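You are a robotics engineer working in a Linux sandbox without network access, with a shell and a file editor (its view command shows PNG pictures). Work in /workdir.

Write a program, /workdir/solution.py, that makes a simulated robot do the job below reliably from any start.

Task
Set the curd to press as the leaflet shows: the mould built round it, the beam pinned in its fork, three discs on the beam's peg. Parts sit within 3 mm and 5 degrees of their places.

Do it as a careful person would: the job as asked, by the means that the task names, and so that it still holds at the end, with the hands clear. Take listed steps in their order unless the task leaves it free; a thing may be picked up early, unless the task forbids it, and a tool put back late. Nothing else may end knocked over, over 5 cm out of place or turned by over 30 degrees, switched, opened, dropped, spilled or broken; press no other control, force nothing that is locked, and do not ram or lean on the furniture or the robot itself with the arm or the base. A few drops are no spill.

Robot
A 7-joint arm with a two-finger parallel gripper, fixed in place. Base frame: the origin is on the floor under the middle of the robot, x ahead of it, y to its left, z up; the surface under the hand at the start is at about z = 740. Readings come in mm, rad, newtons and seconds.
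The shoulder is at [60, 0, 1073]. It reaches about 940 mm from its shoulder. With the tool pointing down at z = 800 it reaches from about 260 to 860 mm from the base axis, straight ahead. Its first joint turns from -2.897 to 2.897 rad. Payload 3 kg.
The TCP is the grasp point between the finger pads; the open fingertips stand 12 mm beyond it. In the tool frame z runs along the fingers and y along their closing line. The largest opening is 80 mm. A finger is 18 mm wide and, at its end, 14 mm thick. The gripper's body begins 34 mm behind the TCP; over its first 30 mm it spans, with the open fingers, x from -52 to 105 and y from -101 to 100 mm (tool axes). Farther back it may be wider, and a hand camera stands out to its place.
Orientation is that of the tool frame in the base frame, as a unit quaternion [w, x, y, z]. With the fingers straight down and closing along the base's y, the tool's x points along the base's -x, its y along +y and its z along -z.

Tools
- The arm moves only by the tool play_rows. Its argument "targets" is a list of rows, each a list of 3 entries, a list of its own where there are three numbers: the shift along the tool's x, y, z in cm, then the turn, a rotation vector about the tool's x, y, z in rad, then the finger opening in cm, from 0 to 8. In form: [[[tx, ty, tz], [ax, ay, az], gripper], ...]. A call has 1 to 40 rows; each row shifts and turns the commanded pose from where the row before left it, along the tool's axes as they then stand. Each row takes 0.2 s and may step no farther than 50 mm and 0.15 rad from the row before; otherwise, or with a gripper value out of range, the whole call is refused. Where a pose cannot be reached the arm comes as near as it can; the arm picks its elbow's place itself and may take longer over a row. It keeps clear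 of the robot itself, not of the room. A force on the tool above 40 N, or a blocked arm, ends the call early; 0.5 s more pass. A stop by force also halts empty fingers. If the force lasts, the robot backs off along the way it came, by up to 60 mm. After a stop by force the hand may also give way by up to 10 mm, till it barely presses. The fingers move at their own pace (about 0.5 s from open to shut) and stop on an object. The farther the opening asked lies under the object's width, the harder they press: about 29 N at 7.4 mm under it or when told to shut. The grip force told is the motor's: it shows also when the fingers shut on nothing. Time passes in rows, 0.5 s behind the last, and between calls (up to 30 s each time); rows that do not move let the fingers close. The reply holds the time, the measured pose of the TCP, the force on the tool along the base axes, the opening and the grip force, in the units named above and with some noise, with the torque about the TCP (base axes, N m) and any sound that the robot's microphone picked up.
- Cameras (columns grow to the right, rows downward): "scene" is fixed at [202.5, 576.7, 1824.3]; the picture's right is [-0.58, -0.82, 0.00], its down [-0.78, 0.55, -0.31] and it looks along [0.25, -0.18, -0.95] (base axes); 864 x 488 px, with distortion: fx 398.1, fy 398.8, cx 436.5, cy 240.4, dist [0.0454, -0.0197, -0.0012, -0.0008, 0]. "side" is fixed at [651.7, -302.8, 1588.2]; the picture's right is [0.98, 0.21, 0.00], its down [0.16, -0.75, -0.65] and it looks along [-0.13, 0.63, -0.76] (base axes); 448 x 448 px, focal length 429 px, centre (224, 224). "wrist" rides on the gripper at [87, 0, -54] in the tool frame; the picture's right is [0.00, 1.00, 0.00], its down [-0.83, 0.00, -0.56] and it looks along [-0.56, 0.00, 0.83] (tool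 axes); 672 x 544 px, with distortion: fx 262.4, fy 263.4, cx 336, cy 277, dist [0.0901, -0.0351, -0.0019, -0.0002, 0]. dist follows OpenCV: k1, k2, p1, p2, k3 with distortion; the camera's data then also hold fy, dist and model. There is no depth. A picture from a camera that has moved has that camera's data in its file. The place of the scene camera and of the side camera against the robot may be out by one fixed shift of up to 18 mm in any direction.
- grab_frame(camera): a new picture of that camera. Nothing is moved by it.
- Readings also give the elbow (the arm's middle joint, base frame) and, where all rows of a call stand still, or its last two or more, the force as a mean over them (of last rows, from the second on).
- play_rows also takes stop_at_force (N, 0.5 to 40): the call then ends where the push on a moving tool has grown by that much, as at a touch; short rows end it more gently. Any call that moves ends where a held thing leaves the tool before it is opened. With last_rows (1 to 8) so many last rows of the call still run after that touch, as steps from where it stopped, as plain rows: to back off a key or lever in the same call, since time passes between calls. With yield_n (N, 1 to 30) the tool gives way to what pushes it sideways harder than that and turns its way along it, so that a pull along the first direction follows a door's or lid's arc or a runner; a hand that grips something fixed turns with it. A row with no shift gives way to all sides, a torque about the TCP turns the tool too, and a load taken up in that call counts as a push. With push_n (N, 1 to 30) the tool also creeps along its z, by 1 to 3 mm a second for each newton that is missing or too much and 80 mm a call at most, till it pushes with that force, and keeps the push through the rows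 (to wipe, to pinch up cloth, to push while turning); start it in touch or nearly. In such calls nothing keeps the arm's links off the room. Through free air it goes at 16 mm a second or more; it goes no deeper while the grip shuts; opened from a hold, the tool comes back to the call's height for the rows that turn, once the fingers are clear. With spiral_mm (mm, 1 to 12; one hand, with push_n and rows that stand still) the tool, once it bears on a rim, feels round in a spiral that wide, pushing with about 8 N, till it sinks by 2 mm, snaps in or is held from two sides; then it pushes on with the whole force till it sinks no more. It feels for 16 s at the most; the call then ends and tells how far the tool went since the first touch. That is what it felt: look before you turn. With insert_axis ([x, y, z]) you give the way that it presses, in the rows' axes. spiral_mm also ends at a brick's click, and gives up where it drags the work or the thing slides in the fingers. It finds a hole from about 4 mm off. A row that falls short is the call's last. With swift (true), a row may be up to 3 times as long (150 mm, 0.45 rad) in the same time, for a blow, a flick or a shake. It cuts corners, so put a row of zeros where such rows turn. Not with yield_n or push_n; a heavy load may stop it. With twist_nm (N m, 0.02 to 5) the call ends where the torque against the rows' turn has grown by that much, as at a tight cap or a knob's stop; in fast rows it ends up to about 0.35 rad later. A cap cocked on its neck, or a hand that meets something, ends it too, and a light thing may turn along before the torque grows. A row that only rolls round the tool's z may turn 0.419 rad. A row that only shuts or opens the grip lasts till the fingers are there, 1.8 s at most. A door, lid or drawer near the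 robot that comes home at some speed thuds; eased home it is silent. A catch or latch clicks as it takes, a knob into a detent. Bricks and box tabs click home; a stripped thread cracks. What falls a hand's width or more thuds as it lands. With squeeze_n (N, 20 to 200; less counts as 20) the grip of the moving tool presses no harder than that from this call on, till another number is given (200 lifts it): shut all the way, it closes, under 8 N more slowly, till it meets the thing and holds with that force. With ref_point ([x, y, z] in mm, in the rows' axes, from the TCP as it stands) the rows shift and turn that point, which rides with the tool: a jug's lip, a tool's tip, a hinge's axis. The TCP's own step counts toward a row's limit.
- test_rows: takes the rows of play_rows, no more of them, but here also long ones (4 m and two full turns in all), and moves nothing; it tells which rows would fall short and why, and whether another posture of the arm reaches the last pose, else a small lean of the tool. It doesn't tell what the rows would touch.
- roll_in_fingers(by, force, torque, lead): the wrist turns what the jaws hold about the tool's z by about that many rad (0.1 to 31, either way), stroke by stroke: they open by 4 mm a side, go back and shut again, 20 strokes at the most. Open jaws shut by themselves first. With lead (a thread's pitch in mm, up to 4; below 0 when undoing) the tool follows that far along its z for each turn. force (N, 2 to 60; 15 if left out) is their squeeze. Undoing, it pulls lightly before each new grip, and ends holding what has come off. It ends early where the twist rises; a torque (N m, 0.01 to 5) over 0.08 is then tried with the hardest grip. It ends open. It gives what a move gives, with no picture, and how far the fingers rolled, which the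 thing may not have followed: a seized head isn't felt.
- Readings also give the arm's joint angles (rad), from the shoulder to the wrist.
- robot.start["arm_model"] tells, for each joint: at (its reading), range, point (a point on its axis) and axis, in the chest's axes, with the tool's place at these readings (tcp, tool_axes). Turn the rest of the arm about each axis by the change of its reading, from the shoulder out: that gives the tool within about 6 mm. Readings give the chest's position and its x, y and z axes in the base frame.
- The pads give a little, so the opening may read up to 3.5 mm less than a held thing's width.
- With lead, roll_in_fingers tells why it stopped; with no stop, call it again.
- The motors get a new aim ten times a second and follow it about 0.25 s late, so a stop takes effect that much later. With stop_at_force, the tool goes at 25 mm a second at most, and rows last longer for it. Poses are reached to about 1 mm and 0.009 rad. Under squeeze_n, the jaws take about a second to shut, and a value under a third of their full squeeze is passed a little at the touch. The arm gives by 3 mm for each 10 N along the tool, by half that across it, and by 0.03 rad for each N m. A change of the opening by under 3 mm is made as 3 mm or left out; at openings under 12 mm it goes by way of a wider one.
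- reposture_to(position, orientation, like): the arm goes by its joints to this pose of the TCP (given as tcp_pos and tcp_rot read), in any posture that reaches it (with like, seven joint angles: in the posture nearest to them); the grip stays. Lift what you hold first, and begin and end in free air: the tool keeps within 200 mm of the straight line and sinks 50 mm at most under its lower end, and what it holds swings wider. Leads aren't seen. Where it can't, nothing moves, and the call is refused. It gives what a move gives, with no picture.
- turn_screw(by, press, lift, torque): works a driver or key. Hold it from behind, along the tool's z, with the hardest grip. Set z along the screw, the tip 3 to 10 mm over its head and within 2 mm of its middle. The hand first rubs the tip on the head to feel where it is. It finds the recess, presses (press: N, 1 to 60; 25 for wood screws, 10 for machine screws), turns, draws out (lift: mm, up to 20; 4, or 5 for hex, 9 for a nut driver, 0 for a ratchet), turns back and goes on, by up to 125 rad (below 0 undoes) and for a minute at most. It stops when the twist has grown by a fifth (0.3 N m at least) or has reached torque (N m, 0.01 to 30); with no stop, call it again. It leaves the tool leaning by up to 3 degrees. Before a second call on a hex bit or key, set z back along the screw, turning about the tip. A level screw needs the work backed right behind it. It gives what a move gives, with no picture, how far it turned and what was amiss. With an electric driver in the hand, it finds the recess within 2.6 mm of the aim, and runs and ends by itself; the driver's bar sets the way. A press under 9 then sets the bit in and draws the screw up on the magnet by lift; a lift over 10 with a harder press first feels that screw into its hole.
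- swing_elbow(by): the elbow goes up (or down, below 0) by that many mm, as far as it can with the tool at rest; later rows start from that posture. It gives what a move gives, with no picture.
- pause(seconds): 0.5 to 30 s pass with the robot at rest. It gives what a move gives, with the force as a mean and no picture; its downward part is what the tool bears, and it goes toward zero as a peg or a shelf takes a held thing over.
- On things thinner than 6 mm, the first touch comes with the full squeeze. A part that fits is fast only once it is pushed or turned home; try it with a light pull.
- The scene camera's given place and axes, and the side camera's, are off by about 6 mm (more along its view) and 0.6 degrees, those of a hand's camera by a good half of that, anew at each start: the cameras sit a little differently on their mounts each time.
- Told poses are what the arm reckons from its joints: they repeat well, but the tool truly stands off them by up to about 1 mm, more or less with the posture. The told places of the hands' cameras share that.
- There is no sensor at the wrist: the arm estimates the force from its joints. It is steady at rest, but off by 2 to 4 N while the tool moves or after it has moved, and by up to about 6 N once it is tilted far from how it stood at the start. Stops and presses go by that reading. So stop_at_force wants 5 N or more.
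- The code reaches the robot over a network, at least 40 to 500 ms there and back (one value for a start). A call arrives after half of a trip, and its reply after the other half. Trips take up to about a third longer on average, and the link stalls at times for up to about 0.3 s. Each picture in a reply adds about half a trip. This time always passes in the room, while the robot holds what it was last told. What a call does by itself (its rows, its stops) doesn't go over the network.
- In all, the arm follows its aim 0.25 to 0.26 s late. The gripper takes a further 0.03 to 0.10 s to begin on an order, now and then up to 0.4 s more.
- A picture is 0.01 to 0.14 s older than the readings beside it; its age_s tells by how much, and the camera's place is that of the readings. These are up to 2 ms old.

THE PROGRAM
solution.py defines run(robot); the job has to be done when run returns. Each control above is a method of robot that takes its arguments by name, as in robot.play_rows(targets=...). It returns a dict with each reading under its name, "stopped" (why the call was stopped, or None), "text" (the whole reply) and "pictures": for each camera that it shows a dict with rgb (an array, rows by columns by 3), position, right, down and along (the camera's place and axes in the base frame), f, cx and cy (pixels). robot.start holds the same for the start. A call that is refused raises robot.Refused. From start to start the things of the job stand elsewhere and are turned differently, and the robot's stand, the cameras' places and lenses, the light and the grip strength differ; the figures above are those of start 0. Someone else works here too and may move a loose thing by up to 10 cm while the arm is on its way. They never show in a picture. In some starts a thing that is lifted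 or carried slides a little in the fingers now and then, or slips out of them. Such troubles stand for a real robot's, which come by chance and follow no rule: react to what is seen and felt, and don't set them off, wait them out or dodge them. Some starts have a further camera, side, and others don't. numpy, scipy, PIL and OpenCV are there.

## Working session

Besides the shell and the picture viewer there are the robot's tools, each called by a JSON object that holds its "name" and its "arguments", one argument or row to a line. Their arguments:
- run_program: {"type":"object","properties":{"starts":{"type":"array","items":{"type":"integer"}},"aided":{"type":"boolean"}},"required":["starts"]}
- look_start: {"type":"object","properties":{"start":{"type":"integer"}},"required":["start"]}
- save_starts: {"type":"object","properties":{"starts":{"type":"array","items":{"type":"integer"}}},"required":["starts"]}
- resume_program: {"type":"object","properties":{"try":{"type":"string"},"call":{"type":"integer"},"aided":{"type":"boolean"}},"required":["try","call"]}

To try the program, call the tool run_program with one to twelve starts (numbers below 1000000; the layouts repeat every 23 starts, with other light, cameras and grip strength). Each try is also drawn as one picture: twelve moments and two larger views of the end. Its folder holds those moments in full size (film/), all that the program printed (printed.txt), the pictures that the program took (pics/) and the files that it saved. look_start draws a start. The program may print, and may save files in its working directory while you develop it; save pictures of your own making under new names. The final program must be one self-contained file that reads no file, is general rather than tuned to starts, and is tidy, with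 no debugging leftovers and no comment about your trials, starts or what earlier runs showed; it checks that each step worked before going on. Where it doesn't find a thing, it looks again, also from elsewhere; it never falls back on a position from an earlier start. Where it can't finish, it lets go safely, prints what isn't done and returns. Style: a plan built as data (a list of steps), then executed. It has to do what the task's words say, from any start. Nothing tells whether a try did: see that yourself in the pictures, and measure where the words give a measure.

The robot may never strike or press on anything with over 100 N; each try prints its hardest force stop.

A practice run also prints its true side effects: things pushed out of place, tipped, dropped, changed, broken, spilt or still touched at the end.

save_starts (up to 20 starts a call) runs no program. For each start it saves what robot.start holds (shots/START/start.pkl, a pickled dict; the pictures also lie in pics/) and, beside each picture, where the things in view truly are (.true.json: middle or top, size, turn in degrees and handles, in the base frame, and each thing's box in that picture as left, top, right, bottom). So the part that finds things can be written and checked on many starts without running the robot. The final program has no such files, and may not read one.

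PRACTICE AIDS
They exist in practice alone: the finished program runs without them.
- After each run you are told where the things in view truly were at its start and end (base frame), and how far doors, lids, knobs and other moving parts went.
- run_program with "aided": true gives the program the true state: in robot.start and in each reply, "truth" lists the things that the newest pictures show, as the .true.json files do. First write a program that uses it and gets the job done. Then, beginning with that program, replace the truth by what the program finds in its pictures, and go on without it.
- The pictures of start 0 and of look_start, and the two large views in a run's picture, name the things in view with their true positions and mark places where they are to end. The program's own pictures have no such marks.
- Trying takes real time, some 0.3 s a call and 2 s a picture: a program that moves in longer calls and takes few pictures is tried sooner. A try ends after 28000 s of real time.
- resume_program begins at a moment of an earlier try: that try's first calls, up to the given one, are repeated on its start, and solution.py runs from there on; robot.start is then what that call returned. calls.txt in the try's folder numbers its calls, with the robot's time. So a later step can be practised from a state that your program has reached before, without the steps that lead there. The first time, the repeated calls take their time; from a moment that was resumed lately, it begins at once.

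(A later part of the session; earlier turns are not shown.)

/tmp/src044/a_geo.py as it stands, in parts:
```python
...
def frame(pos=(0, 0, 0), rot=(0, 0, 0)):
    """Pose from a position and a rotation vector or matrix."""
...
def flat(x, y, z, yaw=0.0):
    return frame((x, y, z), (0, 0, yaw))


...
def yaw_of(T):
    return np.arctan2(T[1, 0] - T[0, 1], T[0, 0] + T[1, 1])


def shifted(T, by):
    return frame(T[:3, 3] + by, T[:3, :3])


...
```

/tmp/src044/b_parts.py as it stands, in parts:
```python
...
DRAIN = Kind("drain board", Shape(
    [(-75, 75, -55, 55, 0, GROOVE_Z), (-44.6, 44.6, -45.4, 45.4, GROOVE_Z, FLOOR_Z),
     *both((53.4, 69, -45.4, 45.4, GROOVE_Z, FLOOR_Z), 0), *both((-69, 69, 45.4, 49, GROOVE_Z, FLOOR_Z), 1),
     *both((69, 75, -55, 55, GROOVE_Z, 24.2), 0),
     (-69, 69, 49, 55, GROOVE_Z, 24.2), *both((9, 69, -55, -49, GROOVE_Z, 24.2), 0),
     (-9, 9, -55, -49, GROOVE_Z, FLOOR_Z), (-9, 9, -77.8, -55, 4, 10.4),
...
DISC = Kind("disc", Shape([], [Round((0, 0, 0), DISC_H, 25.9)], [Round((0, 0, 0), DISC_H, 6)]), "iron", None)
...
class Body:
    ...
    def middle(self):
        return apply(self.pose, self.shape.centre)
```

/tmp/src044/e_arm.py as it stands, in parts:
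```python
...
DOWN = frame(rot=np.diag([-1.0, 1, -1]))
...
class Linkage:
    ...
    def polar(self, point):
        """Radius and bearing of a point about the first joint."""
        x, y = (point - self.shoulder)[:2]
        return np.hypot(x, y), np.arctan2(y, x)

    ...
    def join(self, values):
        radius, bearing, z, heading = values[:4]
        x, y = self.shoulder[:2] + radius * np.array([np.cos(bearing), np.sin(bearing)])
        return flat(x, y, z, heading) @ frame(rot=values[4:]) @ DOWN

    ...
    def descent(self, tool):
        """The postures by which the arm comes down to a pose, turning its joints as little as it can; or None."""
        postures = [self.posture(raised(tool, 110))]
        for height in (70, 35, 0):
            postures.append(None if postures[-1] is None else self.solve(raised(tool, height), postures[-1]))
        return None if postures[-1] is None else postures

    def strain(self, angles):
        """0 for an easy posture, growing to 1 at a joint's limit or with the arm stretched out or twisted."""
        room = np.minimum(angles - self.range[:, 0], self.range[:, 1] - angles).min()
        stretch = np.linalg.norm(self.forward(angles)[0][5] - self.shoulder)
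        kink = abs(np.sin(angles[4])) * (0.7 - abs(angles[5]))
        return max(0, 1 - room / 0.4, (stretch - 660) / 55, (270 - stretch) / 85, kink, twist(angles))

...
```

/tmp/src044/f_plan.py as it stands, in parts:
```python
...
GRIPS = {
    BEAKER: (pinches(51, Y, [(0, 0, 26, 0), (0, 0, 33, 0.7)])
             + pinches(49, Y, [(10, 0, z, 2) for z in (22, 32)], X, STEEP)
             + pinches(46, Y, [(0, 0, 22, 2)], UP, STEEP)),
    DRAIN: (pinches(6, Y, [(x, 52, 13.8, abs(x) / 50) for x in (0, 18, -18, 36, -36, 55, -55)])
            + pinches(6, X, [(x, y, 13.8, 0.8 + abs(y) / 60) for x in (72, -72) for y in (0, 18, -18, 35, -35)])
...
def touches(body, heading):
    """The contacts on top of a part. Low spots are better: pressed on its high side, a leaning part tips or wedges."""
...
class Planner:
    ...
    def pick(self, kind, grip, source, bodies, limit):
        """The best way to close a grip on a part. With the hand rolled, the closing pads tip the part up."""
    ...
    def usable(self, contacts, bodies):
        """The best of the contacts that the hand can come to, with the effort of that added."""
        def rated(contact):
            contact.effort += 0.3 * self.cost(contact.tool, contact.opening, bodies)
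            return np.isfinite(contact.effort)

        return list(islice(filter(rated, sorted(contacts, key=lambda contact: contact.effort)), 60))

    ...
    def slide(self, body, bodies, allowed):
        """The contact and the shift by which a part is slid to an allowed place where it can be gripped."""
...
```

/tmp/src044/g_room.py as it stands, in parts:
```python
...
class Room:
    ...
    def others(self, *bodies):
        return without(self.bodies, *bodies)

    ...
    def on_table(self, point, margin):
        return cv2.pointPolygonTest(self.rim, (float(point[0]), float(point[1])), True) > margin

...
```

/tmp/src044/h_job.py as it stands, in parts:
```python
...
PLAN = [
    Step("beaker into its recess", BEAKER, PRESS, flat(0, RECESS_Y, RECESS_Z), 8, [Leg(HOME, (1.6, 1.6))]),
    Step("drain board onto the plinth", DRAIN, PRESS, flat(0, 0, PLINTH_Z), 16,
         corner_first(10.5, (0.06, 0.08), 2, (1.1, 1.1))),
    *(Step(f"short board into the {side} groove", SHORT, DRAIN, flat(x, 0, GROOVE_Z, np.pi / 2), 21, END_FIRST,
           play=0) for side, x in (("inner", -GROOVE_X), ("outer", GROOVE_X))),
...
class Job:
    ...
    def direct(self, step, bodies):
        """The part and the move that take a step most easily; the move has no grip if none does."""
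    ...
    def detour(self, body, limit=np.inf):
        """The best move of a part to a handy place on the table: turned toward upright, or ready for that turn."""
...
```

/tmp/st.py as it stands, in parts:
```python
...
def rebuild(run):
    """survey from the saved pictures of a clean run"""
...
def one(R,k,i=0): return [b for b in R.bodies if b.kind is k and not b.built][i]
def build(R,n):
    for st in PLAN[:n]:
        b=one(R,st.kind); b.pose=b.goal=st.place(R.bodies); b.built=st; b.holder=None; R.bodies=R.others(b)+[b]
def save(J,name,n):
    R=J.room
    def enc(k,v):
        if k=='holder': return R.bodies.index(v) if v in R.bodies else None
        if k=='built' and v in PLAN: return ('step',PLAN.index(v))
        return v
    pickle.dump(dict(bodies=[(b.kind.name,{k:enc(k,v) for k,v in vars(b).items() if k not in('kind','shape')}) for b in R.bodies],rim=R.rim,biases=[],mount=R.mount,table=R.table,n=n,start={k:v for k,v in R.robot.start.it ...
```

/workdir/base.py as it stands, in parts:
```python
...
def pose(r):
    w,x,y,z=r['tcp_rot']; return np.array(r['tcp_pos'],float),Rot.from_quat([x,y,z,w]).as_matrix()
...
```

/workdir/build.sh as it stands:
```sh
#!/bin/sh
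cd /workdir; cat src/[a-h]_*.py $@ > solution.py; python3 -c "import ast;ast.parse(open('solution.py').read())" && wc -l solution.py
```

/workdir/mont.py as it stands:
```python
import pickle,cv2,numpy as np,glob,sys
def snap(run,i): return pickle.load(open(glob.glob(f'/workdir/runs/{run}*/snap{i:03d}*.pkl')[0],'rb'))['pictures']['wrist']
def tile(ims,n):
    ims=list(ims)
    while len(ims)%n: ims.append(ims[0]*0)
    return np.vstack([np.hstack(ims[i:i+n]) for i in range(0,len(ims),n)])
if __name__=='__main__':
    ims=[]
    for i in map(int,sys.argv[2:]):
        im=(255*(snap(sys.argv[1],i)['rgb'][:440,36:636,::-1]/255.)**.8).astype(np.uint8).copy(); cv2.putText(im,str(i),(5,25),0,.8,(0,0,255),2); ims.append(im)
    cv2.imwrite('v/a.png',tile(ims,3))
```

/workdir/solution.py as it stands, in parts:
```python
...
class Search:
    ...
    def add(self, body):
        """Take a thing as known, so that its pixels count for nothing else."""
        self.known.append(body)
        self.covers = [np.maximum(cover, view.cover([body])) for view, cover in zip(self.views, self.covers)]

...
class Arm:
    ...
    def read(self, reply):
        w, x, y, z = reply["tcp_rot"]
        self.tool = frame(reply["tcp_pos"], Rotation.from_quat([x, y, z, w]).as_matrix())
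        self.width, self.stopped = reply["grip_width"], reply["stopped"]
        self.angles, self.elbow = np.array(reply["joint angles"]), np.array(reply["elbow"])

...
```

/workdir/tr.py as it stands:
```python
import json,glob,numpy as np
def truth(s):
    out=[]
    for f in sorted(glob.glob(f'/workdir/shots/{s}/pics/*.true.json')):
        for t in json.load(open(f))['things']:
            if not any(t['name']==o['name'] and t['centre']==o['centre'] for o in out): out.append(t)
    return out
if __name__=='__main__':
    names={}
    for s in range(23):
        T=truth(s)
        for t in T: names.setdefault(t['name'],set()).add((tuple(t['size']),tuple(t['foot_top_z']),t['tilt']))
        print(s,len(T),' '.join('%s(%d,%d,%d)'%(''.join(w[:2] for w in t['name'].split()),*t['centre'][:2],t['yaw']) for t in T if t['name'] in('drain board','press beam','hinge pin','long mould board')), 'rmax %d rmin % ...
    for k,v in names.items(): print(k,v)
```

{"name": "resume_program", "arguments": {
  "try": "036_start255",
  "call": 176,
  "aided": true
}}

```text
start 255: the program ran to its end; ended at 571 s after 40 calls; force stops 0; side effects: none; picture: runs/045_start255/film.png
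truly, at the start (base frame, mm): whey beaker middle [580.0, 515.0, 762.0], turned 23.0 degrees; drain board middle [298.0, 766.0, 752.0], turned 29.0 degrees; short mould board middle [105.0, 624.0, 779.0], turned 47.0 degrees; short mould board middle [77.0, 650.0, 779.0], turned 47.0 degrees; curd bundle middle [424.0, 629.0, 762.0], turned 144.0 degrees; long mould board middle [49.0, 676.0, 776.0], turned 47.0 degrees; long mould board middle [21.0, 702.0, 776.0], turned 47.0 degrees; pressing board middle [514.0, 414.0, 755.0], turned -133.0 degrees; pressing peg middle [636.0, 140.0, 761.0], turned -115.0 degrees; press beam middle [221.0, 464.0, 774.0], turned -44.0 degrees; hinge pin middle [602.0, 218.0, 762.0], turned -55.0 degrees; iron disc middle [664.0, 351.0, 746.0], turned 151.0 degrees; iron disc middle [526.0, 170.0, 746.0], turned -27.0 degrees; iron disc middle [444.0, 306.0, 746.0], turned 163.0 degrees; pin rest middle [583.0, 241.0, 752.0], turned -55.0 degrees
truly, at the end (base frame, mm): whey beaker middle [327.0, 433.0, 768.0], turned 38.0 degrees; drain board middle [384.0, 491.0, 808.0], turned -45.0 degrees; short mould board middle [105.0, 624.0, 779.0], turned 47.0 degrees; short mould board middle [77.0, 650.0, 779.0], turned 47.0 degrees; curd bundle middle [648.0, 43.0, 762.0], turned -180.0 degrees; long mould board middle [49.0, 676.0, 776.0], turned 47.0 degrees; long mould board middle [21.0, 702.0, 776.0], turned 47.0 degrees; pressing board middle [514.0, 414.0, 755.0], turned -133.0 degrees; pressing peg middle [636.0, 140.0, 761.0], turned -115.0 degrees; press beam middle [221.0, 464.0, 774.0], turned -44.0 degrees; hinge pin middle [602.0, 218.0, 762.0], turned -55.0 degrees; iron disc middle [664.0, 351.0, 746.0],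 turned 151.0 degrees; iron disc middle [526.0, 170.0, 746.0], turned -27.0 degrees; iron disc middle [444.0, 306.0, 746.0], turned 163.0 degrees; pin rest middle [583.0, 241.0, 752.0], turned -55.0 degrees; leaflet middle [710.0, 613.0, 873.0], turned -48.0 degrees
DONE []
```

```bash
cd /workdir && ./build.sh && awk 'length>120' solution.py; python3 - <<'E'
import ast,re,collections
s=open('/workdir/solution.py').read(); t=ast.parse(s)
names=set()
for n in ast.walk(t):
    if isinstance(n,(ast.FunctionDef,ast.ClassDef)): names.add(n.name)
    if isinstance(n,ast.Name) and isinstance(n.ctx,ast.Store): names.add(n.id)
    if isinstance(n,ast.alias): names.add(n.asname or n.name)
words=collections.Counter(re.findall(r'\w+',s))
print([n for n in names if words[n]<2])
print(re.findall(r'open\(|pickle|truth|print\(',s))
E
cp solution.py /tmp/sol046.py
```

```text
2248 solution.py
['__iter__']
['print(', 'print(']
```

{"name": "run_program", "arguments": {
  "starts": [263,264,265,266,267,268,269,270,271,272],
  "aided": false
}}

```text
start 263: the program ran to its end; ended at 1420 s after 603 calls; force stops 0; side effects: none; picture: runs/046_start263/film.png
truly, at the start (base frame, mm): whey beaker middle [592.0, 489.0, 762.0], turned 1.0 degrees; drain board middle [316.0, 849.0, 752.0], turned -172.0 degrees; short mould board middle [161.0, 705.0, 779.0], turned 36.0 degrees; short mould board middle [138.0, 736.0, 779.0], turned 36.0 degrees; curd bundle middle [484.0, 743.0, 762.0], turned -106.0 degrees; long mould board middle [116.0, 766.0, 776.0], turned 36.0 degrees; long mould board middle [93.0, 797.0, 776.0], turned 36.0 degrees; pressing board middle [600.0, 633.0, 755.0], turned -141.0 degrees; pressing peg middle [662.0, 531.0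, 761.0], turned -39.0 degrees; press beam middle [320.0, 475.0, 774.0], turned -37.0 degrees; hinge pin middle [698.0, 307.0, 762.0], turned -35.0 degrees; iron disc middle [471.0, 323.0, 746.0], turned -122.0 degrees; iron disc middle [570.0, 240.0, 746.0], turned -165.0 degrees; iron disc middle [681.0, 178.0, 746.0], turned 115.0 degrees
truly, at the end (base frame, mm): whey beaker middle [397.0, 504.0, 768.0], turned 63.0 degrees; drain board middle [456.0, 562.0, 808.0], turned -45.0 degrees; short mould board middle [498.0, 535.0, 835.0], turned 45.0 degrees; short mould board middle [429.0, 604.0, 835.0], turned 45.0 degrees; curd bundle middle [464.0, 570.0, 831.0], turned -45.0 degrees; long mould board middle [487.0, 593.0, 839.0], turned 135.0 degrees; long mould board middle [441.0, 547.0, 839.0], turned 135.0 degrees; pressing board middle [463.0, 569.0, 868.0], turned 135.0 degrees; pressing peg middle [463.0, 569.0, 891.0], turned -56.0 degrees; press beam middle [453.0, 581.0, 947.0], turned -45.0 degrees; hinge pin middle [345.0, 678.0, 925.0], turned -45.0 degrees; iron disc middle [552.0, 482.0, 963.0], turned -107.0 degrees; iron disc middle [552.0, 482.0, 939.0], turned -76.0 degrees; iron disc middle [552.0, 482.0, 951.0], turned 145.0 degrees; pin rest middle [673.0, 323.0, 752.0], turned -35.0 degrees
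The curd is set to press.

start 264: the program ran to its end; ended at 1044 s after 512 calls; force stops 0; side effects: none; picture: runs/046_start264/film.png
truly, at the start (base frame, mm): whey beaker middle [669.0, 87.0, 762.0], turned 34.0 degrees; drain board middle [333.0, 773.0, 752.0], turned 12.0 degrees; short mould board middle [129.0, 675.0, 779.0], turned 33.0 degrees; short mould board middle [109.0, 707.0, 779.0], turned 33.0 degrees; curd bundle middle [501.0, 617.0, 762.0], turned -145.0 degrees; long mould board middle [88.0, 739.0, 776.0], turned 33.0 degrees; long mould board middle [68.0, 771.0, 776.0], turned 33.0 degrees; pressing board middle [597.0, 421.0, 755.0], turned 147.0 degrees; pressing peg middle [456.0, 406.0, 762.0], turned 166.0 degrees; press beam middle [263.0, 416.0, 774.0], turned -46.0 degrees; hinge pin middle [526.0, 141.0, 762.0], turned -57.0 degrees; iron disc middle [511.0, 368.0, 746.0], turned -124.0 degrees; iron disc middle [760.0, 378.0, 746.0], turned -132.0 degrees; iron disc middle [685.0, 319.0, 746.0], turned 45.0 degrees; pin rest middle [509.0, 166.0, 752.0], turned -57.0 degrees
truly, at the end (base frame, mm): whey beaker middle [326.0, 432.0, 768.0], turned 79.0 degrees; drain board middle [385.0, 491.0, 808.0], turned -45.0 degrees; short mould board middle [358.0, 534.0, 835.0], turned 45.0 degrees; short mould board middle [427.0, 464.0, 835.0], turned 45.0 degrees; curd bundle middle [394.0, 499.0, 831.0], turned 135.0 degrees; long mould board middle [415.0, 522.0, 839.0], turned 135.0 degrees; long mould board middle [370.0, 477.0, 839.0], turned 135.0 degrees; pressing board middle [393.0, 499.0, 868.0], turned 135.0 degrees; pressing peg middle [393.0, 499.0, 891.0], turned 91.0 degrees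; press beam middle [383.0, 509.0, 947.0], turned -45.0 degrees; hinge pin middle [275.0, 607.0, 925.0], turned -45.0 degrees; iron disc middle [483.0, 410.0, 939.0], turned -153.0 degrees; iron disc middle [483.0, 410.0, 963.0], turned -132.0 degrees; iron disc middle [483.0, 410.0, 951.0], turned 61.0 degrees; pin rest middle [509.0, 166.0, 752.0], turned -57.0 degrees; leaflet middle [726.0, 636.0, 873.0], turned -47.0 degrees
The curd is set to press.

start 265: the program ran to its end; ended at 979 s after 447 calls; force stops 0; side effects: none; picture: runs/046_start265/film.png
truly, at the start (base frame, mm): whey beaker middle [487.0, 557.0, 762.0], turned 179.0 degrees; drain board middle [245.0, 775.0, 752.0], turned 30.0 degrees; short mould board middle [108.0, 650.0, 779.0], turned 48.0 degrees; short mould board middle [80.0, 675.0, 779.0], turned 48.0 degrees; curd bundle middle [497.0, 358.0, 762.0], turned 80.0 degrees; long mould board middle [52.0, 701.0, 776.0], turned 48.0 degrees; long mould board middle [23.0, 726.0, 776.0], turned 48.0 degrees; pressing board middle [791.0, 361.0, 755.0], turned 2.0 degrees; pressing peg middle [563.0, 480.0, 761.0], turned 69.0 degrees; press beam middle [228.0, 430.0, 774.0], turned -46.0 degrees; hinge pin middle [618.0, 259.0, 762.0], turned -41.0 degrees; iron disc middle [421.0, 260.0, 746.0], turned -73.0 degrees; iron disc middle [673.0, 85.0, 746.0], turned -101.0 degrees; iron disc middle [561.0, 141.0, 746.0], turned -49.0 degrees; pin rest middle [594.0, 278.0, 752.0], turned -41.0 degrees
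truly, at the end (base frame, mm): whey beaker middle [326.0, 433.0, 768.0], turned -166.0 degrees; drain board middle [384.0, 492.0, 808.0], turned -45.0 degrees; short mould board middle [358.0, 534.0, 835.0], turned 45.0 degrees; short mould board middle [427.0, 465.0, 835.0], turned 45.0 degrees; curd bundle middle [392.0, 500.0, 831.0], turned 135.0 degrees; long mould board middle [415.0, 522.0, 839.0], turned 135.0 degrees; long mould board middle [370.0, 476.0, 839.0], turned 135.0 degrees; pressing board middle [393.0, 499.0, 868.0], turned -45.0 degrees; pressing peg middle [393.0, 499.0, 891.0], turned 84.0 degrees; press beam middle [382.0, 510.0, 947.0], turned -45.0 degrees; hinge pin middle [274.0, 607.0, 925.0], turned -45.0 degrees; iron disc middle [481.0, 411.0, 951.0], turned -60.0 degrees; iron disc middle [481.0, 411.0, 939.0], turned -116.0 degrees; iron disc middle [481.0, 411.0, 963.0], turned -19.0 degrees; pin rest middle [594.0, 278.0, 752.0], turned -41.0 degrees
The curd is set to press.

start 266: the program ran to its end; ended at 1384 s after 661 calls; force stops 0; side effects: none; picture: runs/046_start266/film.png
truly, at the start (base frame, mm): whey beaker middle [547.0, 462.0, 762.0], turned -28.0 degrees; drain board middle [355.0, 685.0, 752.0], turned -38.0 degrees; short mould board middle [230.0, 560.0, 779.0], turned 78.0 degrees; short mould board middle [193.0, 568.0, 779.0], turned 78.0 degrees; curd bundle middle [587.0, 224.0, 762.0], turned -63.0 degrees; long mould board middle [156.0, 576.0, 776.0], turned 78.0 degrees; long mould board middle [119.0, 584.0, 776.0], turned 78.0 degrees; pressing board middle [820.0, 120.0, 755.0], turned -79.0 degrees; pressing peg middle [495.0, 190.0, 761.0], turned -57.0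 degrees; press beam middle [293.0, 278.0, 774.0], turned -43.0 degrees; hinge pin middle [688.0, 85.0, 762.0], turned -38.0 degrees; iron disc middle [686.0, 327.0, 746.0], turned 95.0 degrees; iron disc middle [744.0, -42.0, 746.0], turned -157.0 degrees; iron disc middle [613.0, -17.0, 746.0], turned 76.0 degrees; board rack middle [175.0, 572.0, 750.0], turned 78.0 degrees
truly, at the end (base frame, mm): whey beaker middle [398.0, 291.0, 768.0], turned 2.0 degrees; drain board middle [455.0, 350.0, 808.0], turned -45.0 degrees; short mould board middle [499.0, 323.0, 835.0], turned 45.0 degrees; short mould board middle [429.0, 392.0, 835.0], turned 45.0 degrees; curd bundle middle [464.0, 357.0, 831.0], turned 135.0 degrees; long mould board middle [487.0, 380.0, 839.0], turned -45.0 degrees; long mould board middle [441.0, 335.0, 839.0], turned -45.0 degrees; pressing board middle [463.0, 357.0, 868.0], turned -45.0 degrees; pressing peg middle [463.0, 358.0, 891.0], turned -56.0 degrees; press beam middle [453.0, 368.0, 947.0], turned -45.0 degrees; hinge pin middle [345.0, 465.0, 925.0], turned -45.0 degrees; iron disc middle [552.0, 270.0, 963.0], turned 135.0 degrees; iron disc middle [553.0, 270.0, 951.0], turned -127.0 degrees; iron disc middle [553.0, 270.0, 939.0], turned 91.0 degrees; pin rest middle [663.0, 102.0, 752.0], turned -38.0 degrees; leaflet middle [760.0, 518.0, 873.0], turned -41.0 degrees
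The curd is set to press.

start 267: the program ran to its end; ended at 968 s after 461 calls; force stops 0; side effects: none; picture: runs/046_start267/film.png
truly, at the start (base frame, mm): whey beaker middle [681.0, 313.0, 762.0], turned 73.0 degrees; drain board middle [419.0, 729.0, 752.0], turned 154.0 degrees; short mould board middle [298.0, 546.0, 779.0], turned 56.0 degrees; short mould board middle [266.0, 567.0, 779.0], turned 56.0 degrees; curd bundle middle [702.0, 417.0, 762.0], turned 152.0 degrees; long mould board middle [235.0, 588.0, 776.0], turned 56.0 degrees; long mould board middle [203.0, 609.0, 776.0], turned 56.0 degrees; pressing board middle [665.0, 43.0, 755.0], turned 137.0 degrees; pressing peg middle [651.0, 567.0, 761.0], turned 105.0 degrees; press beam middle [390.0, 318.0, 774.0], turned -49.0 degrees; hinge pin middle [786.0, 175.0, 762.0], turned -73.0 degrees; iron disc middle [582.0, 256.0, 746.0], turned 19.0 degrees; iron disc middle [525.0, 150.0, 746.0], turned -32.0 degrees; iron disc middle [816.0, 71.0, 746.0], turned 77.0 degrees
truly, at the end (base frame, mm): whey beaker middle [468.0, 362.0, 768.0], turned 109.0 degrees; drain board middle [525.0, 420.0, 808.0], turned -45.0 degrees; short mould board middle [568.0, 394.0, 835.0], turned 45.0 degrees; short mould board middle [498.0, 463.0, 835.0], turned 45.0 degrees; curd bundle middle [534.0, 428.0, 831.0], turned 135.0 degrees; long mould board middle [555.0, 451.0, 839.0], turned -45.0 degrees; long mould board middle [510.0, 406.0, 839.0], turned -45.0 degrees; pressing board middle [534.0, 429.0, 868.0], turned 135.0 degrees; pressing peg middle [534.0, 429.0, 891.0], turned 60.0 degrees; press beam middle [523.0, 438.0, 947.0], turned -45.0 degrees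; hinge pin middle [416.0, 536.0, 925.0], turned -45.0 degrees; iron disc middle [622.0, 340.0, 963.0], turned -11.0 degrees; iron disc middle [622.0, 339.0, 939.0], turned -60.0 degrees; iron disc middle [622.0, 339.0, 951.0], turned 107.0 degrees; pin rest middle [776.0, 203.0, 752.0], turned -73.0 degrees
The curd is set to press.

start 268: the program ran to its end; ended at 1228 s after 502 calls; force stops 0; side effects: none; picture: runs/046_start268/film.png
truly, at the start (base frame, mm): whey beaker middle [630.0, 240.0, 762.0], turned 79.0 degrees; drain board middle [688.0, 426.0, 752.0], turned 148.0 degrees; short mould board middle [363.0, 506.0, 779.0], turned -14.0 degrees; short mould board middle [372.0, 543.0, 779.0], turned -14.0 degrees; curd bundle middle [525.0, -83.0, 762.0], turned -159.0 degrees; long mould board middle [382.0, 580.0, 776.0], turned -14.0 degrees; long mould board middle [391.0, 617.0, 776.0], turned -14.0 degrees; pressing board middle [456.0, -223.0, 755.0], turned -56.0 degrees; pressing peg middle [590.0, 75.0, 761.0], turned 134.0 degrees; press beam middle [306.0, 238.0, 774.0], turned -93.0 degrees; hinge pin middle [419.0, -125.0, 762.0], turned -92.0 degrees; iron disc middle [312.0, 5.0, 746.0], turned -104.0 degrees; iron disc middle [518.0, 70.0, 746.0], turned -103.0 degrees; iron disc middle [329.0, -176.0, 746.0], turned 62.0 degrees; board rack middle [377.0, 562.0, 750.0], turned -14.0 degrees
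truly, at the end (base frame, mm): whey beaker middle [387.0, 226.0, 768.0], turned 79.0 degrees; drain board middle [469.0, 226.0, 808.0], turned -90.0 degrees; short mould board middle [481.0, 177.0, 835.0], turned 0.0 degrees; short mould board middle [481.0, 275.0, 835.0], turned 0.0 degrees; curd bundle middle [481.0, 225.0, 831.0], turned -90.0 degrees; long mould board middle [513.0, 226.0, 839.0], turned 90.0 degrees; long mould board middle [448.0, 226.0, 839.0], turned 90.0 degrees; pressing board middle [480.0, 226.0, 868.0], turned -90.0 degrees; pressing peg middle [481.0, 226.0, 891.0], turned 164.0 degrees; press beam middle [481.0, 240.0, 947.0], turned -90.0 degrees; hinge pin middle [473.0, 385.0, 925.0], turned -90.0 degrees; iron disc middle [481.0, 100.0, 963.0], turned -89.0 degrees; iron disc middle [481.0, 101.0, 951.0], turned -61.0 degrees; iron disc middle [481.0, 100.0, 939.0], turned 121.0 degrees; pin rest middle [419.0, -95.0, 752.0], turned -92.0 degrees; leaflet middle [831.0, 85.0, 873.0], turned -80.0 degrees
The curd is set to press.

start 269: the program ran to its end; ended at 979 s after 484 calls; force stops 0; side effects: none; picture: runs/046_start269/film.png
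truly, at the start (base frame, mm): whey beaker middle [547.0, 223.0, 762.0], turned 50.0 degrees; drain board middle [399.0, 743.0, 752.0], turned -89.0 degrees; short mould board middle [243.0, 591.0, 779.0], turned 44.0 degrees; short mould board middle [216.0, 618.0, 779.0], turned 44.0 degrees; curd bundle middle [641.0, 510.0, 762.0], turned -95.0 degrees; long mould board middle [190.0, 646.0, 776.0], turned 44.0 degrees; long mould board middle [163.0, 673.0, 776.0], turned 44.0 degrees; pressing board middle [809.0, 318.0, 755.0], turned -56.0 degrees; pressing peg middle [574.0, 333.0, 751.0], turned -138.0 degrees; press beam middle [352.0, 371.0, 774.0], turned -42.0 degrees; hinge pin middle [749.0, 182.0, 762.0], turned -55.0 degrees; iron disc middle [687.0, 318.0, 746.0], turned -21.0 degrees; iron disc middle [708.0, 66.0, 746.0], turned -136.0 degrees; iron disc middle [601.0, 83.0, 746.0], turned -66.0 degrees
truly, at the end (base frame, mm): whey beaker middle [432.0, 397.0, 768.0], turned 66.0 degrees; drain board middle [490.0, 456.0, 808.0], turned -45.0 degrees; short mould board middle [533.0, 430.0, 835.0], turned 45.0 degrees; short mould board middle [464.0, 499.0, 835.0], turned -135.0 degrees; curd bundle middle [498.0, 465.0, 831.0], turned -44.0 degrees; long mould board middle [521.0, 487.0, 839.0], turned 135.0 degrees; long mould board middle [476.0, 442.0, 839.0], turned 135.0 degrees; pressing board middle [499.0, 464.0, 868.0], turned -45.0 degrees; pressing peg middle [499.0, 464.0, 891.0], turned 116.0 degrees; press beam middle [489.0, 474.0, 947.0], turned -45.0 degrees; hinge pin middle [380.0, 571.0, 925.0], turned -45.0 degrees; iron disc middle [589.0, 375.0, 963.0], turned -5.0 degrees; iron disc middle [589.0, 376.0, 951.0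], turned -105.0 degrees; iron disc middle [588.0, 376.0, 939.0], turned 10.0 degrees; pin rest middle [730.0, 205.0, 752.0], turned -55.0 degrees; leaflet middle [831.0, 601.0, 873.0], turned -51.0 degrees
The curd is set to press.

start 270: the program ran to its end; ended at 1082 s after 237 calls; force stops 0; side effects: none; picture: runs/046_start270/film.png
truly, at the start (base frame, mm): whey beaker middle [573.0, 406.0, 762.0], turned 112.0 degrees; drain board middle [647.0, 596.0, 752.0], turned -105.0 degrees; short mould board middle [359.0, 640.0, 779.0], turned -16.0 degrees; short mould board middle [370.0, 676.0, 779.0], turned -16.0 degrees; curd bundle middle [561.0, 133.0, 762.0], turned 13.0 degrees; long mould board middle [381.0, 713.0, 776.0], turned -16.0 degrees; long mould board middle [392.0, 749.0, 776.0], turned -16.0 degrees; pressing board middle [434.0, 187.0, 755.0], turned 15.0 degrees; pressing peg middle [329.0, 138.0, 761.0], turned 110.0 degrees; press beam middle [299.0, 350.0, 774.0], turned -86.0 degrees; hinge pin middle [544.0, -39.0, 762.0], turned -110.0 degrees; iron disc middle [580.0, 267.0, 746.0], turned 133.0 degrees; iron disc middle [471.0, -144.0, 746.0], turned 128.0 degrees; iron disc middle [333.0, -44.0, 746.0], turned 164.0 degrees
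truly, at the end (base frame, mm): whey beaker middle [386.0, 325.0, 768.0], turned 127.0 degrees; drain board middle [654.0, 676.0, 752.0], turned -105.0 degrees; short mould board middle [359.0, 640.0, 779.0], turned -16.0 degrees; short mould board middle [370.0, 676.0, 779.0], turned -16.0 degrees; curd bundle middle [561.0, 133.0, 762.0], turned 13.0 degrees; long mould board middle [381.0, 713.0, 776.0], turned -16.0 degrees; long mould board middle [392.0, 749.0, 776.0], turned -16.0 degrees; pressing board middle [434.0, 187.0, 755.0], turned 15.0 degrees; pressing peg middle [329.0, 138.0, 761.0], turned 110.0 degrees; press beam middle [299.0, 350.0, 774.0], turned -86.0 degrees; hinge pin middle [544.0, -39.0, 762.0], turned -110.0 degrees; iron disc middle [609.0, -151.0, 746.0], turned 132.0 degrees; iron disc middle [471.0, -144.0, 746.0], turned 128.0 degrees; iron disc middle [333.0, -44.0, 746.0], turned 164.0 degrees; leaflet middle [730.0, 174.0, 873.0], turned -90.0 degrees; pin rest middle [553.0, -10.0, 752.0], turned -110.0 degrees
Stopped: there is no way to grip the drain board. Not done: drain board onto the plinth; short board into the inner groove; short board into the outer groove; curd between the boards; long board onto the far slots; long board onto the near slots; pressing board onto the curd; pressing peg into its socket; beam into the fork; hinge pin through fork and beam; disc 1 onto the beam's peg; disc 2 onto the beam's peg; disc 3 onto the beam's peg.

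start 271: the program ran to its end; ended at 886 s after 469 calls; force stops 0; side effects: none; picture: runs/046_start271/film.png
truly, at the start (base frame, mm): whey beaker middle [563.0, 599.0, 762.0], turned -165.0 degrees; drain board middle [320.0, 759.0, 752.0], turned -52.0 degrees; short mould board middle [200.0, 643.0, 779.0], turned 50.0 degrees; short mould board middle [171.0, 667.0, 779.0], turned 50.0 degrees; curd bundle middle [581.0, 366.0, 762.0], turned 11.0 degrees; long mould board middle [141.0, 691.0, 776.0], turned 50.0 degrees; long mould board middle [112.0, 715.0, 776.0], turned 50.0 degrees; pressing board middle [749.0, 114.0, 755.0], turned -176.0 degrees; pressing peg middle [802.0, 336.0, 761.0], turned -149.0 degrees; press beam middle [340.0, 409.0, 774.0], turned -48.0 degrees; hinge pin middle [660.0, 236.0, 762.0], turned -27.0 degrees; iron disc middle [469.0, 248.0, 746.0], turned -42.0 degrees; iron disc middle [544.0, 196.0, 746.0], turned -47.0 degrees; iron disc middle [605.0, 117.0, 746.0], turned -37.0 degrees; board rack middle [156.0, 679.0, 750.0], turned 50.0 degrees
truly, at the end (base frame, mm): whey beaker middle [397.0, 432.0, 768.0], turned 165.0 degrees; drain board middle [455.0, 491.0, 808.0], turned -45.0 degrees; short mould board middle [498.0, 464.0, 835.0], turned 45.0 degrees; short mould board middle [428.0, 533.0, 835.0], turned 45.0 degrees; curd bundle middle [463.0, 500.0, 831.0], turned 135.0 degrees; long mould board middle [486.0, 521.0, 839.0], turned 135.0 degrees; long mould board middle [441.0, 476.0, 839.0], turned 135.0 degrees; pressing board middle [464.0, 499.0, 868.0], turned 135.0 degrees; pressing peg middle [464.0, 499.0, 891.0], turned -134.0 degrees; press beam middle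 [453.0, 509.0, 947.0], turned -45.0 degrees; hinge pin middle [345.0, 607.0, 925.0], turned -45.0 degrees; iron disc middle [553.0, 411.0, 963.0], turned -27.0 degrees; iron disc middle [553.0, 411.0, 939.0], turned 28.0 degrees; iron disc middle [553.0, 411.0, 951.0], turned -7.0 degrees; pin rest middle [632.0, 248.0, 752.0], turned -27.0 degrees; leaflet middle [687.0, 701.0, 873.0], turned -43.0 degrees
The curd is set to press.

start 272: the program ran to its end; ended at 1016 s after 501 calls; force stops 0; side effects: none; picture: runs/046_start272/film.png
truly, at the start (base frame, mm): whey beaker middle [691.0, 211.0, 762.0], turned -98.0 degrees; drain board middle [704.0, 504.0, 752.0], turned -15.0 degrees; short mould board middle [479.0, 481.0, 779.0], turned 1.0 degrees; short mould board middle [478.0, 519.0, 779.0], turned 1.0 degrees; curd bundle middle [676.0, 31.0, 762.0], turned 88.0 degrees; long mould board middle [478.0, 557.0, 776.0], turned 1.0 degrees; long mould board middle [478.0, 595.0, 776.0], turned 1.0 degrees; pressing board middle [638.0, -146.0, 755.0], turned 139.0 degrees; pressing peg middle [383.0, -248.0, 761.0], turned 34.0 degrees; press beam middle [359.0, 168.0, 774.0], turned -91.0 degrees; hinge pin middle [514.0, -142.0, 762.0], turned -102.0 degrees; iron disc middle [432.0, 17.0, 746.0], turned 102.0 degrees; iron disc middle [471.0, -287.0, 746.0], turned 78.0 degrees; iron disc middle [381.0, -85.0, 746.0], turned 146.0 degrees
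truly, at the end (base frame, mm): whey beaker middle [437.0, 175.0, 768.0], turned -83.0 degrees; drain board middle [519.0, 174.0, 808.0], turned -90.0 degrees; short mould board middle [531.0, 223.0, 835.0], turned 0.0 degrees; short mould board middle [531.0, 125.0, 835.0], turned 0.0 degrees; curd bundle middle [530.0, 175.0, 831.0], turned 90.0 degrees; long mould board middle [563.0, 174.0, 839.0], turned 90.0 degrees; long mould board middle [499.0, 175.0, 839.0], turned 90.0 degrees; pressing board middle [531.0, 174.0, 868.0], turned 90.0 degrees; pressing peg middle [532.0, 174.0, 891.0], turned 78.0 degrees; press beam middle [530.0, 190.0, 947.0], turned -90.0 degrees; hinge pin middle [523.0, 335.0, 925.0], turned -90.0 degrees; iron disc middle [531.0, 50.0, 963.0], turned 103.0 degrees; iron disc middle [531.0, 51.0, 951.0], turned 108.0 degrees; iron disc middle [530.0, 50.0, 939.0], turned -168.0 degrees; pin rest middle [519.0, -112.0, 752.0], turned -102.0 degrees; leaflet middle [868.0, 56.0, 873.0], turned -93.0 degrees
The curd is set to press.
```

```bash
cd /workdir; cat /tmp/st.py; awk '{ if (NR>1 && $2-p>10) print $0, "gap", $2-p; p=$2 }' runs/046_start270/calls.txt; cat dev.py | head -60
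```

```text
import sys; sys.path.insert(0,'/tmp')
from c10 import *
def rebuild(run):
    """survey from the saved pictures of a clean run"""
    s=int(run.split('start')[1]); f=f'/workdir/v/surv_{run}.pkl'
    J=Job(FakeRobot(s)); R=J.room
    if not os.path.exists(f):
        F=wrist_files(run)[1:]; it=iter(F)
        def nxt(): return View(pic(next(it)),80,R.mount,R.table)
        R.sweep=lambda n:[nxt() for _ in range(2*n)]
        R.look_at=lambda p,turns,*a:[nxt() for _ in turns]
        R.arm.grip=lambda *a,**k:None
        R.survey()
        pickle.dump(([(b.kind.name,b.pose,None if b.holder is None else R.bodies.index(b.holder)) for b in R.bodies],R.mount,R.table,R.rim),open(f,'wb'))
    B,R.mount,R.table,R.rim=pickle.load(open(f,'rb'))
    R.bodies=[Body(KINDS[n],T) for n,T,h in B]; R.bodies[0].built=True
    for b,(n,T,h) in zip(R.bodies,B): b.holder=None if h is None else R.bodies[h]
    return J
def one(R,k,i=0): return [b for b in R.bodies if b.kind is k and not b.built][i]
def build(R,n):
    for st in PLAN[:n]:
        b=one(R,st.kind); b.pose=b.goal=st.place(R.bodies); b.built=st; b.holder=None; R.bodies=R.others(b)+[b]
def save(J,name,n):
    R=J.room
    def enc(k,v):
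        if k=='holder': return R.bodies.index(v) if v in R.bodies else None
        if k=='built' and v in PLAN: return ('step',PLAN.index(v))
        return v
    pickle.dump(dict(bodies=[(b.kind.name,{k:enc(k,v) for k,v in vars(b).items() if k not in('kind','shape')}) for b in R.bodies],rim=R.rim,biases=[],mount=R.mount,table=R.table,n=n,start={k:v for k,v in R.robot.start.items() if k!='truth'}),open(name,'wb'))
25 59.2 s play_rows gap 13.3
33 105.1 s play_rows gap 31.5
56 175.3 s play_rows gap 31.6
105 313.5 s grab_frame gap 30.4
110 346.3 s play_rows gap 21
120 405.0 s grab_frame gap 30.4
125 438.2 s play_rows gap 21.6
135 496.8 s grab_frame gap 30.4
140 530.1 s play_rows gap 21.6
151 589.9 s grab_frame gap 30.4
156 622.4 s play_rows gap 20.7
166 681.0 s grab_frame gap 30.4
171 713.0 s play_rows gap 20.4
182 772.9 s grab_frame gap 30.4
187 804.5 s play_rows gap 19.9
198 864.2 s grab_frame gap 30.3
203 895.3 s play_rows gap 19.5
214 955.0 s grab_frame gap 30.4
219 987.9 s play_rows gap 21.3
230 1047.7 s grab_frame gap 30.3
235 1079.0 s play_rows gap 19.7
import sys,pickle,glob,json,time,os
for f in sorted(glob.glob('/workdir/src/[a-h]_*.py')): exec(compile(open(f).read(),f,'exec'))
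from mont import tile
from tr import truth
rad,deg=np.radians,np.degrees
np.set_printoptions(suppress=True,linewidth=170)
def survey_views(s): return [View(pickle.load(open(f,'rb'))['pictures']['wrist'],80) for f in sorted(glob.glob(f'/workdir/runs/011_start{s}/snap*.pkl'))]
KN={'whey beaker':(BEAKER,0,0),'drain board':(DRAIN,0,11.4),'short mould board':(SHORT,0,0),'long mould board':(LONG,0,0),'curd bundle':(CURD,0,0),'pressing board':(LID,0,0),'pressing peg':(PEG,0,0),'press beam':(BEAM,0,0),'hinge pin':(PIN,0,-14),'iron disc':(DISC,0,0)}
def true_bodies(T):
    B=[]
    for t in T:
        if t['name'] in KN:
            k,dx,dy=KN[t['name']]; B.append(Body(k,flat(*t['centre'][:2],762 if k is PIN else t['foot_top_z'][0],rad(t['yaw']))@flat(dx,dy,0)))
    bs=[b for b in B if b.kind in(SHORT,LONG)]; B.append(Body(RACK,flat(*np.mean([b.pose[:2,3] for b in bs],0),740,yaw_of(bs[0].pose))))
    B.append(Body(REST,[b for b in B if b.kind is PIN][0].pose@inv(CRADLE)))
    return B
def draw(v,bodies,k=2,only=None,gamma=.75):
    im=cv2.resize((255*(v.rgb[:,:,::-1]/255)**gamma).astype(np.uint8),None,fx=k,fy=k,interpolation=cv2.INTER_CUBIC)
    for sh,T in (bodies if only is None else only):
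        P,t,l=sh.edges(apply(inv(T),v.eye))[:3]; P=apply(T,P); ok=v.sees(P,bodies)
        for u in v.project(P[ok]): cv2.circle(im,tuple(np.round(((u+.5)*k-.5)*16).astype(int)),12,(0,255,0),-1,cv2.LINE_AA,4)
    return im
KINDS={k.name:k for k in (PRESS,BEAKER,DRAIN,SHORT,LONG,CURD,LID,PEG,BEAM,PIN,DISC,RACK,REST,LEAFLET)}
def world(s):
    W,M=pickle.load(open(f'/workdir/v/world{s}.pkl','rb')); return [Body(KINDS[n],T) for n,T in W],M
def pic(f):
    d=json.load(open(f[:-4]+'.json')); d=d.get('camera',d) if isinstance(d.get('camera'),dict) else d
    d['rgb']=cv2.imread(f)[:,:,::-1]; return d
def wrist_files(run): return sorted(glob.glob(f'/workdir/runs/{run}/pics/*wrist.png'),key=lambda f:int(os.path.basename(f).split('_')[0]))
def run_views(run,M=None,width=80):
    V=[View(pic(f),width,M) for f in wrist_files(run)[1:]]
    tab=table_colour(V[:10])
    for v in V: v.table=tab
    return V
def state(run,i):
    d=pickle.load(open(f'/workdir/runs/{run}/state{i}.pkl','rb')); B=[]
    for n,v in d['bodies']:
        b=Body(KINDS[n],v['pose']); vars(b).update(v); B.append(b)
    return B,d['mount'],d['table']
def rview(run,n,M,tab,width=80):
    return View(pic(wrist_files(run)[n]),width,M,tab,bias_of(run) if run>='023' else (0,0,0))
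import functools,re
@functools.cache
def bias_of(run):
    F=wrist_files(run); W=[]; last=None
    for l in open(f'/workdir/runs/{run}/log.txt'):
        m=re.search(r'-> \[([^\]]*)\] F',l)
        if m: last=np.array(m.group(1).split(),float)
        m=re.search(r'picture (\d+)',l)
        if m and last is not None and len(W)<60: W.append((told_pose(json.load(open(F[int(m.group(1))][:-4]+'.json')))@inv(CAMERA))[:3,3]-last)
    return np.median(W,0)
def anchored(v,B,without=()):
    press=B[0].pose; parts=[b for b in B if b.built and b not in without]
    seen=refine(Group(parts,press),press,[v],[b for b in B if b not in parts],ANCHOR,(4,3,2,2)); v.correct(press@inv(seen)); return v
def crop(im,v,P,half,k):
    c=((v.project(np.asarray(P,float))+.5)*k).astype(int); im=cv2.copyMakeBorder(im,half,half,half,half,cv2.BORDER_CONSTANT); return im[c[1]:c[1]+2*half,c[0]:c[0]+2*half]
def data(run): return pickle.load(open(f'/workdir/runs/{run}/data.pkl','rb'))
def scene_of(run,d):
    B=[Body(KINDS[n],T,built) for n,T,built in d['bodies']]; v=rview(run,d['pic'],d['mount'],d['table'],d['width'])
    if 'skew' in d: v.correct(d['skew'])
```

View /workdir/runs/046_start270/film.png

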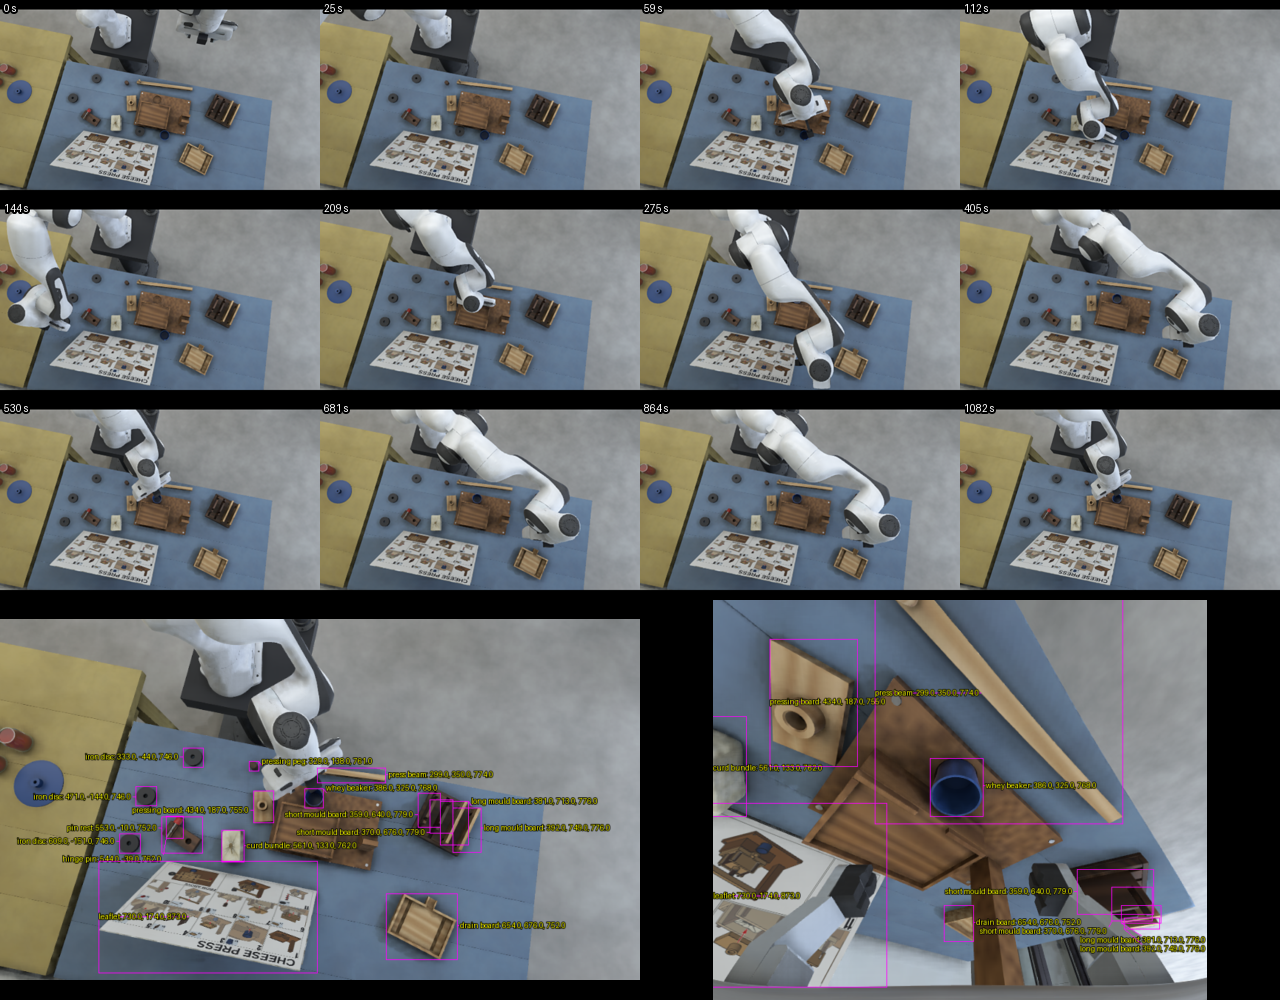

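{"name": "save_starts", "arguments": {
  "starts": [270]
}}

```text
shots/270: start.pkl, pics/000_scene.true.json, pics/000_wrist.true.json, pics/000_side.true.json
```

```bash
cd /workdir && cat > /tmp/s270.py <<'E'
import sys; sys.path.insert(0,'/tmp')
from st import *
run='046_start270'; J=rebuild(run); R=J.room; P=J.planner; L=P.linkage
build(R,1); d=one(R,DRAIN); print('before',d.pose[:3,3],deg(yaw_of(d.pose)),d.middle)
d.pose=shifted(d.pose,(7,80,0)); print(d.middle,L.polar(d.middle))
disc=min([b for b in R.bodies if b.kind is DISC],key=lambda b:np.linalg.norm(b.middle[:2]-(580,267))); disc.pose=flat(609,-151,740)
O=R.others(d); print('rim',R.rim.round(0).tolist() if len(R.rim)<12 else len(R.rim), R.on_table(d.pose[:3,3],40), cv2.pointPolygonTest(R.rim,tuple(map(float,d.pose[:2,3])),True))
save(J,f'/workdir/runs/{run}/state1.pkl',0)
res=[]
for g in GRIPS[DRAIN]:
    m=P.pick(DRAIN,g,d.pose,O,np.inf)
    if m.grip: res.append((round(m.cost,2),g.pose[:3,3].round(0).tolist(),m.pick[:3,2].round(2).tolist()))
print(len(res),sorted(res)[:8])
t=time.time(); print('direct',J.direct(PLAN[1],R.bodies)[1].cost,'detour',J.detour(d).cost,time.time()-t)
U=P.usable(list(touches(d,yaw_of(R.bodies[0].pose))),R.bodies); print('touches',len(U),[(round(c.effort,2),c.tool[:3,3].round(0).tolist(),c.tool[:3,2].round(2).tolist()) for c in U[:4]])
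t=time.time(); print(P.slide(d,O,lambda T:R.on_table(T[:3,3],40)),time.time()-t)
# reach map
for lean in (0,15,25,35,45,55,65,72):
    out=[]
    for flip in (0,1,.5):
        best=None
        for r in range(700,1000,5):
            T=L.join(np.r_[r,0.85,766,0.85,0,0,0])@frame(rot=(0,0,0))
            T=frame(T[:3,3],(flat(0,0,0,0.85)@frame(rot=-rad(lean)*Y)@flat(0,0,0,np.pi*flip)@DOWN)[:3,:3])
            ps=L.descent(T)
            if ps is not None and max(L.strain(ps[0]),L.strain(ps[-1]))<0.94: best=r
        out.append(best)
    print(lean,out)
E
./py /tmp/s270.py
```

```text
before [657.22559591 593.37457731 740.8959144 ] -105.07653820176516 [646.21435592 596.32598255 752.99598882]
[653.21435592 676.32598255 752.99598882] (np.float64(899.5289841192871), np.float64(0.8506799003744085))
rim 16 True 291.79492481231733
1 [(np.float64(6.59), [72.0, -35.0, 29.0], [0.68, -0.18, -0.71])]
direct inf detour inf 2.743387222290039
touches 0 []
(None, None) 23.79343032836914
0 [790, 790, 790]
15 [835, 835, 835]
25 [860, 860, 860]
35 [875, 875, 875]
45 [880, 880, 880]
55 [880, 880, 880]
65 [870, 870, 870]
72 [None, None, None]
```

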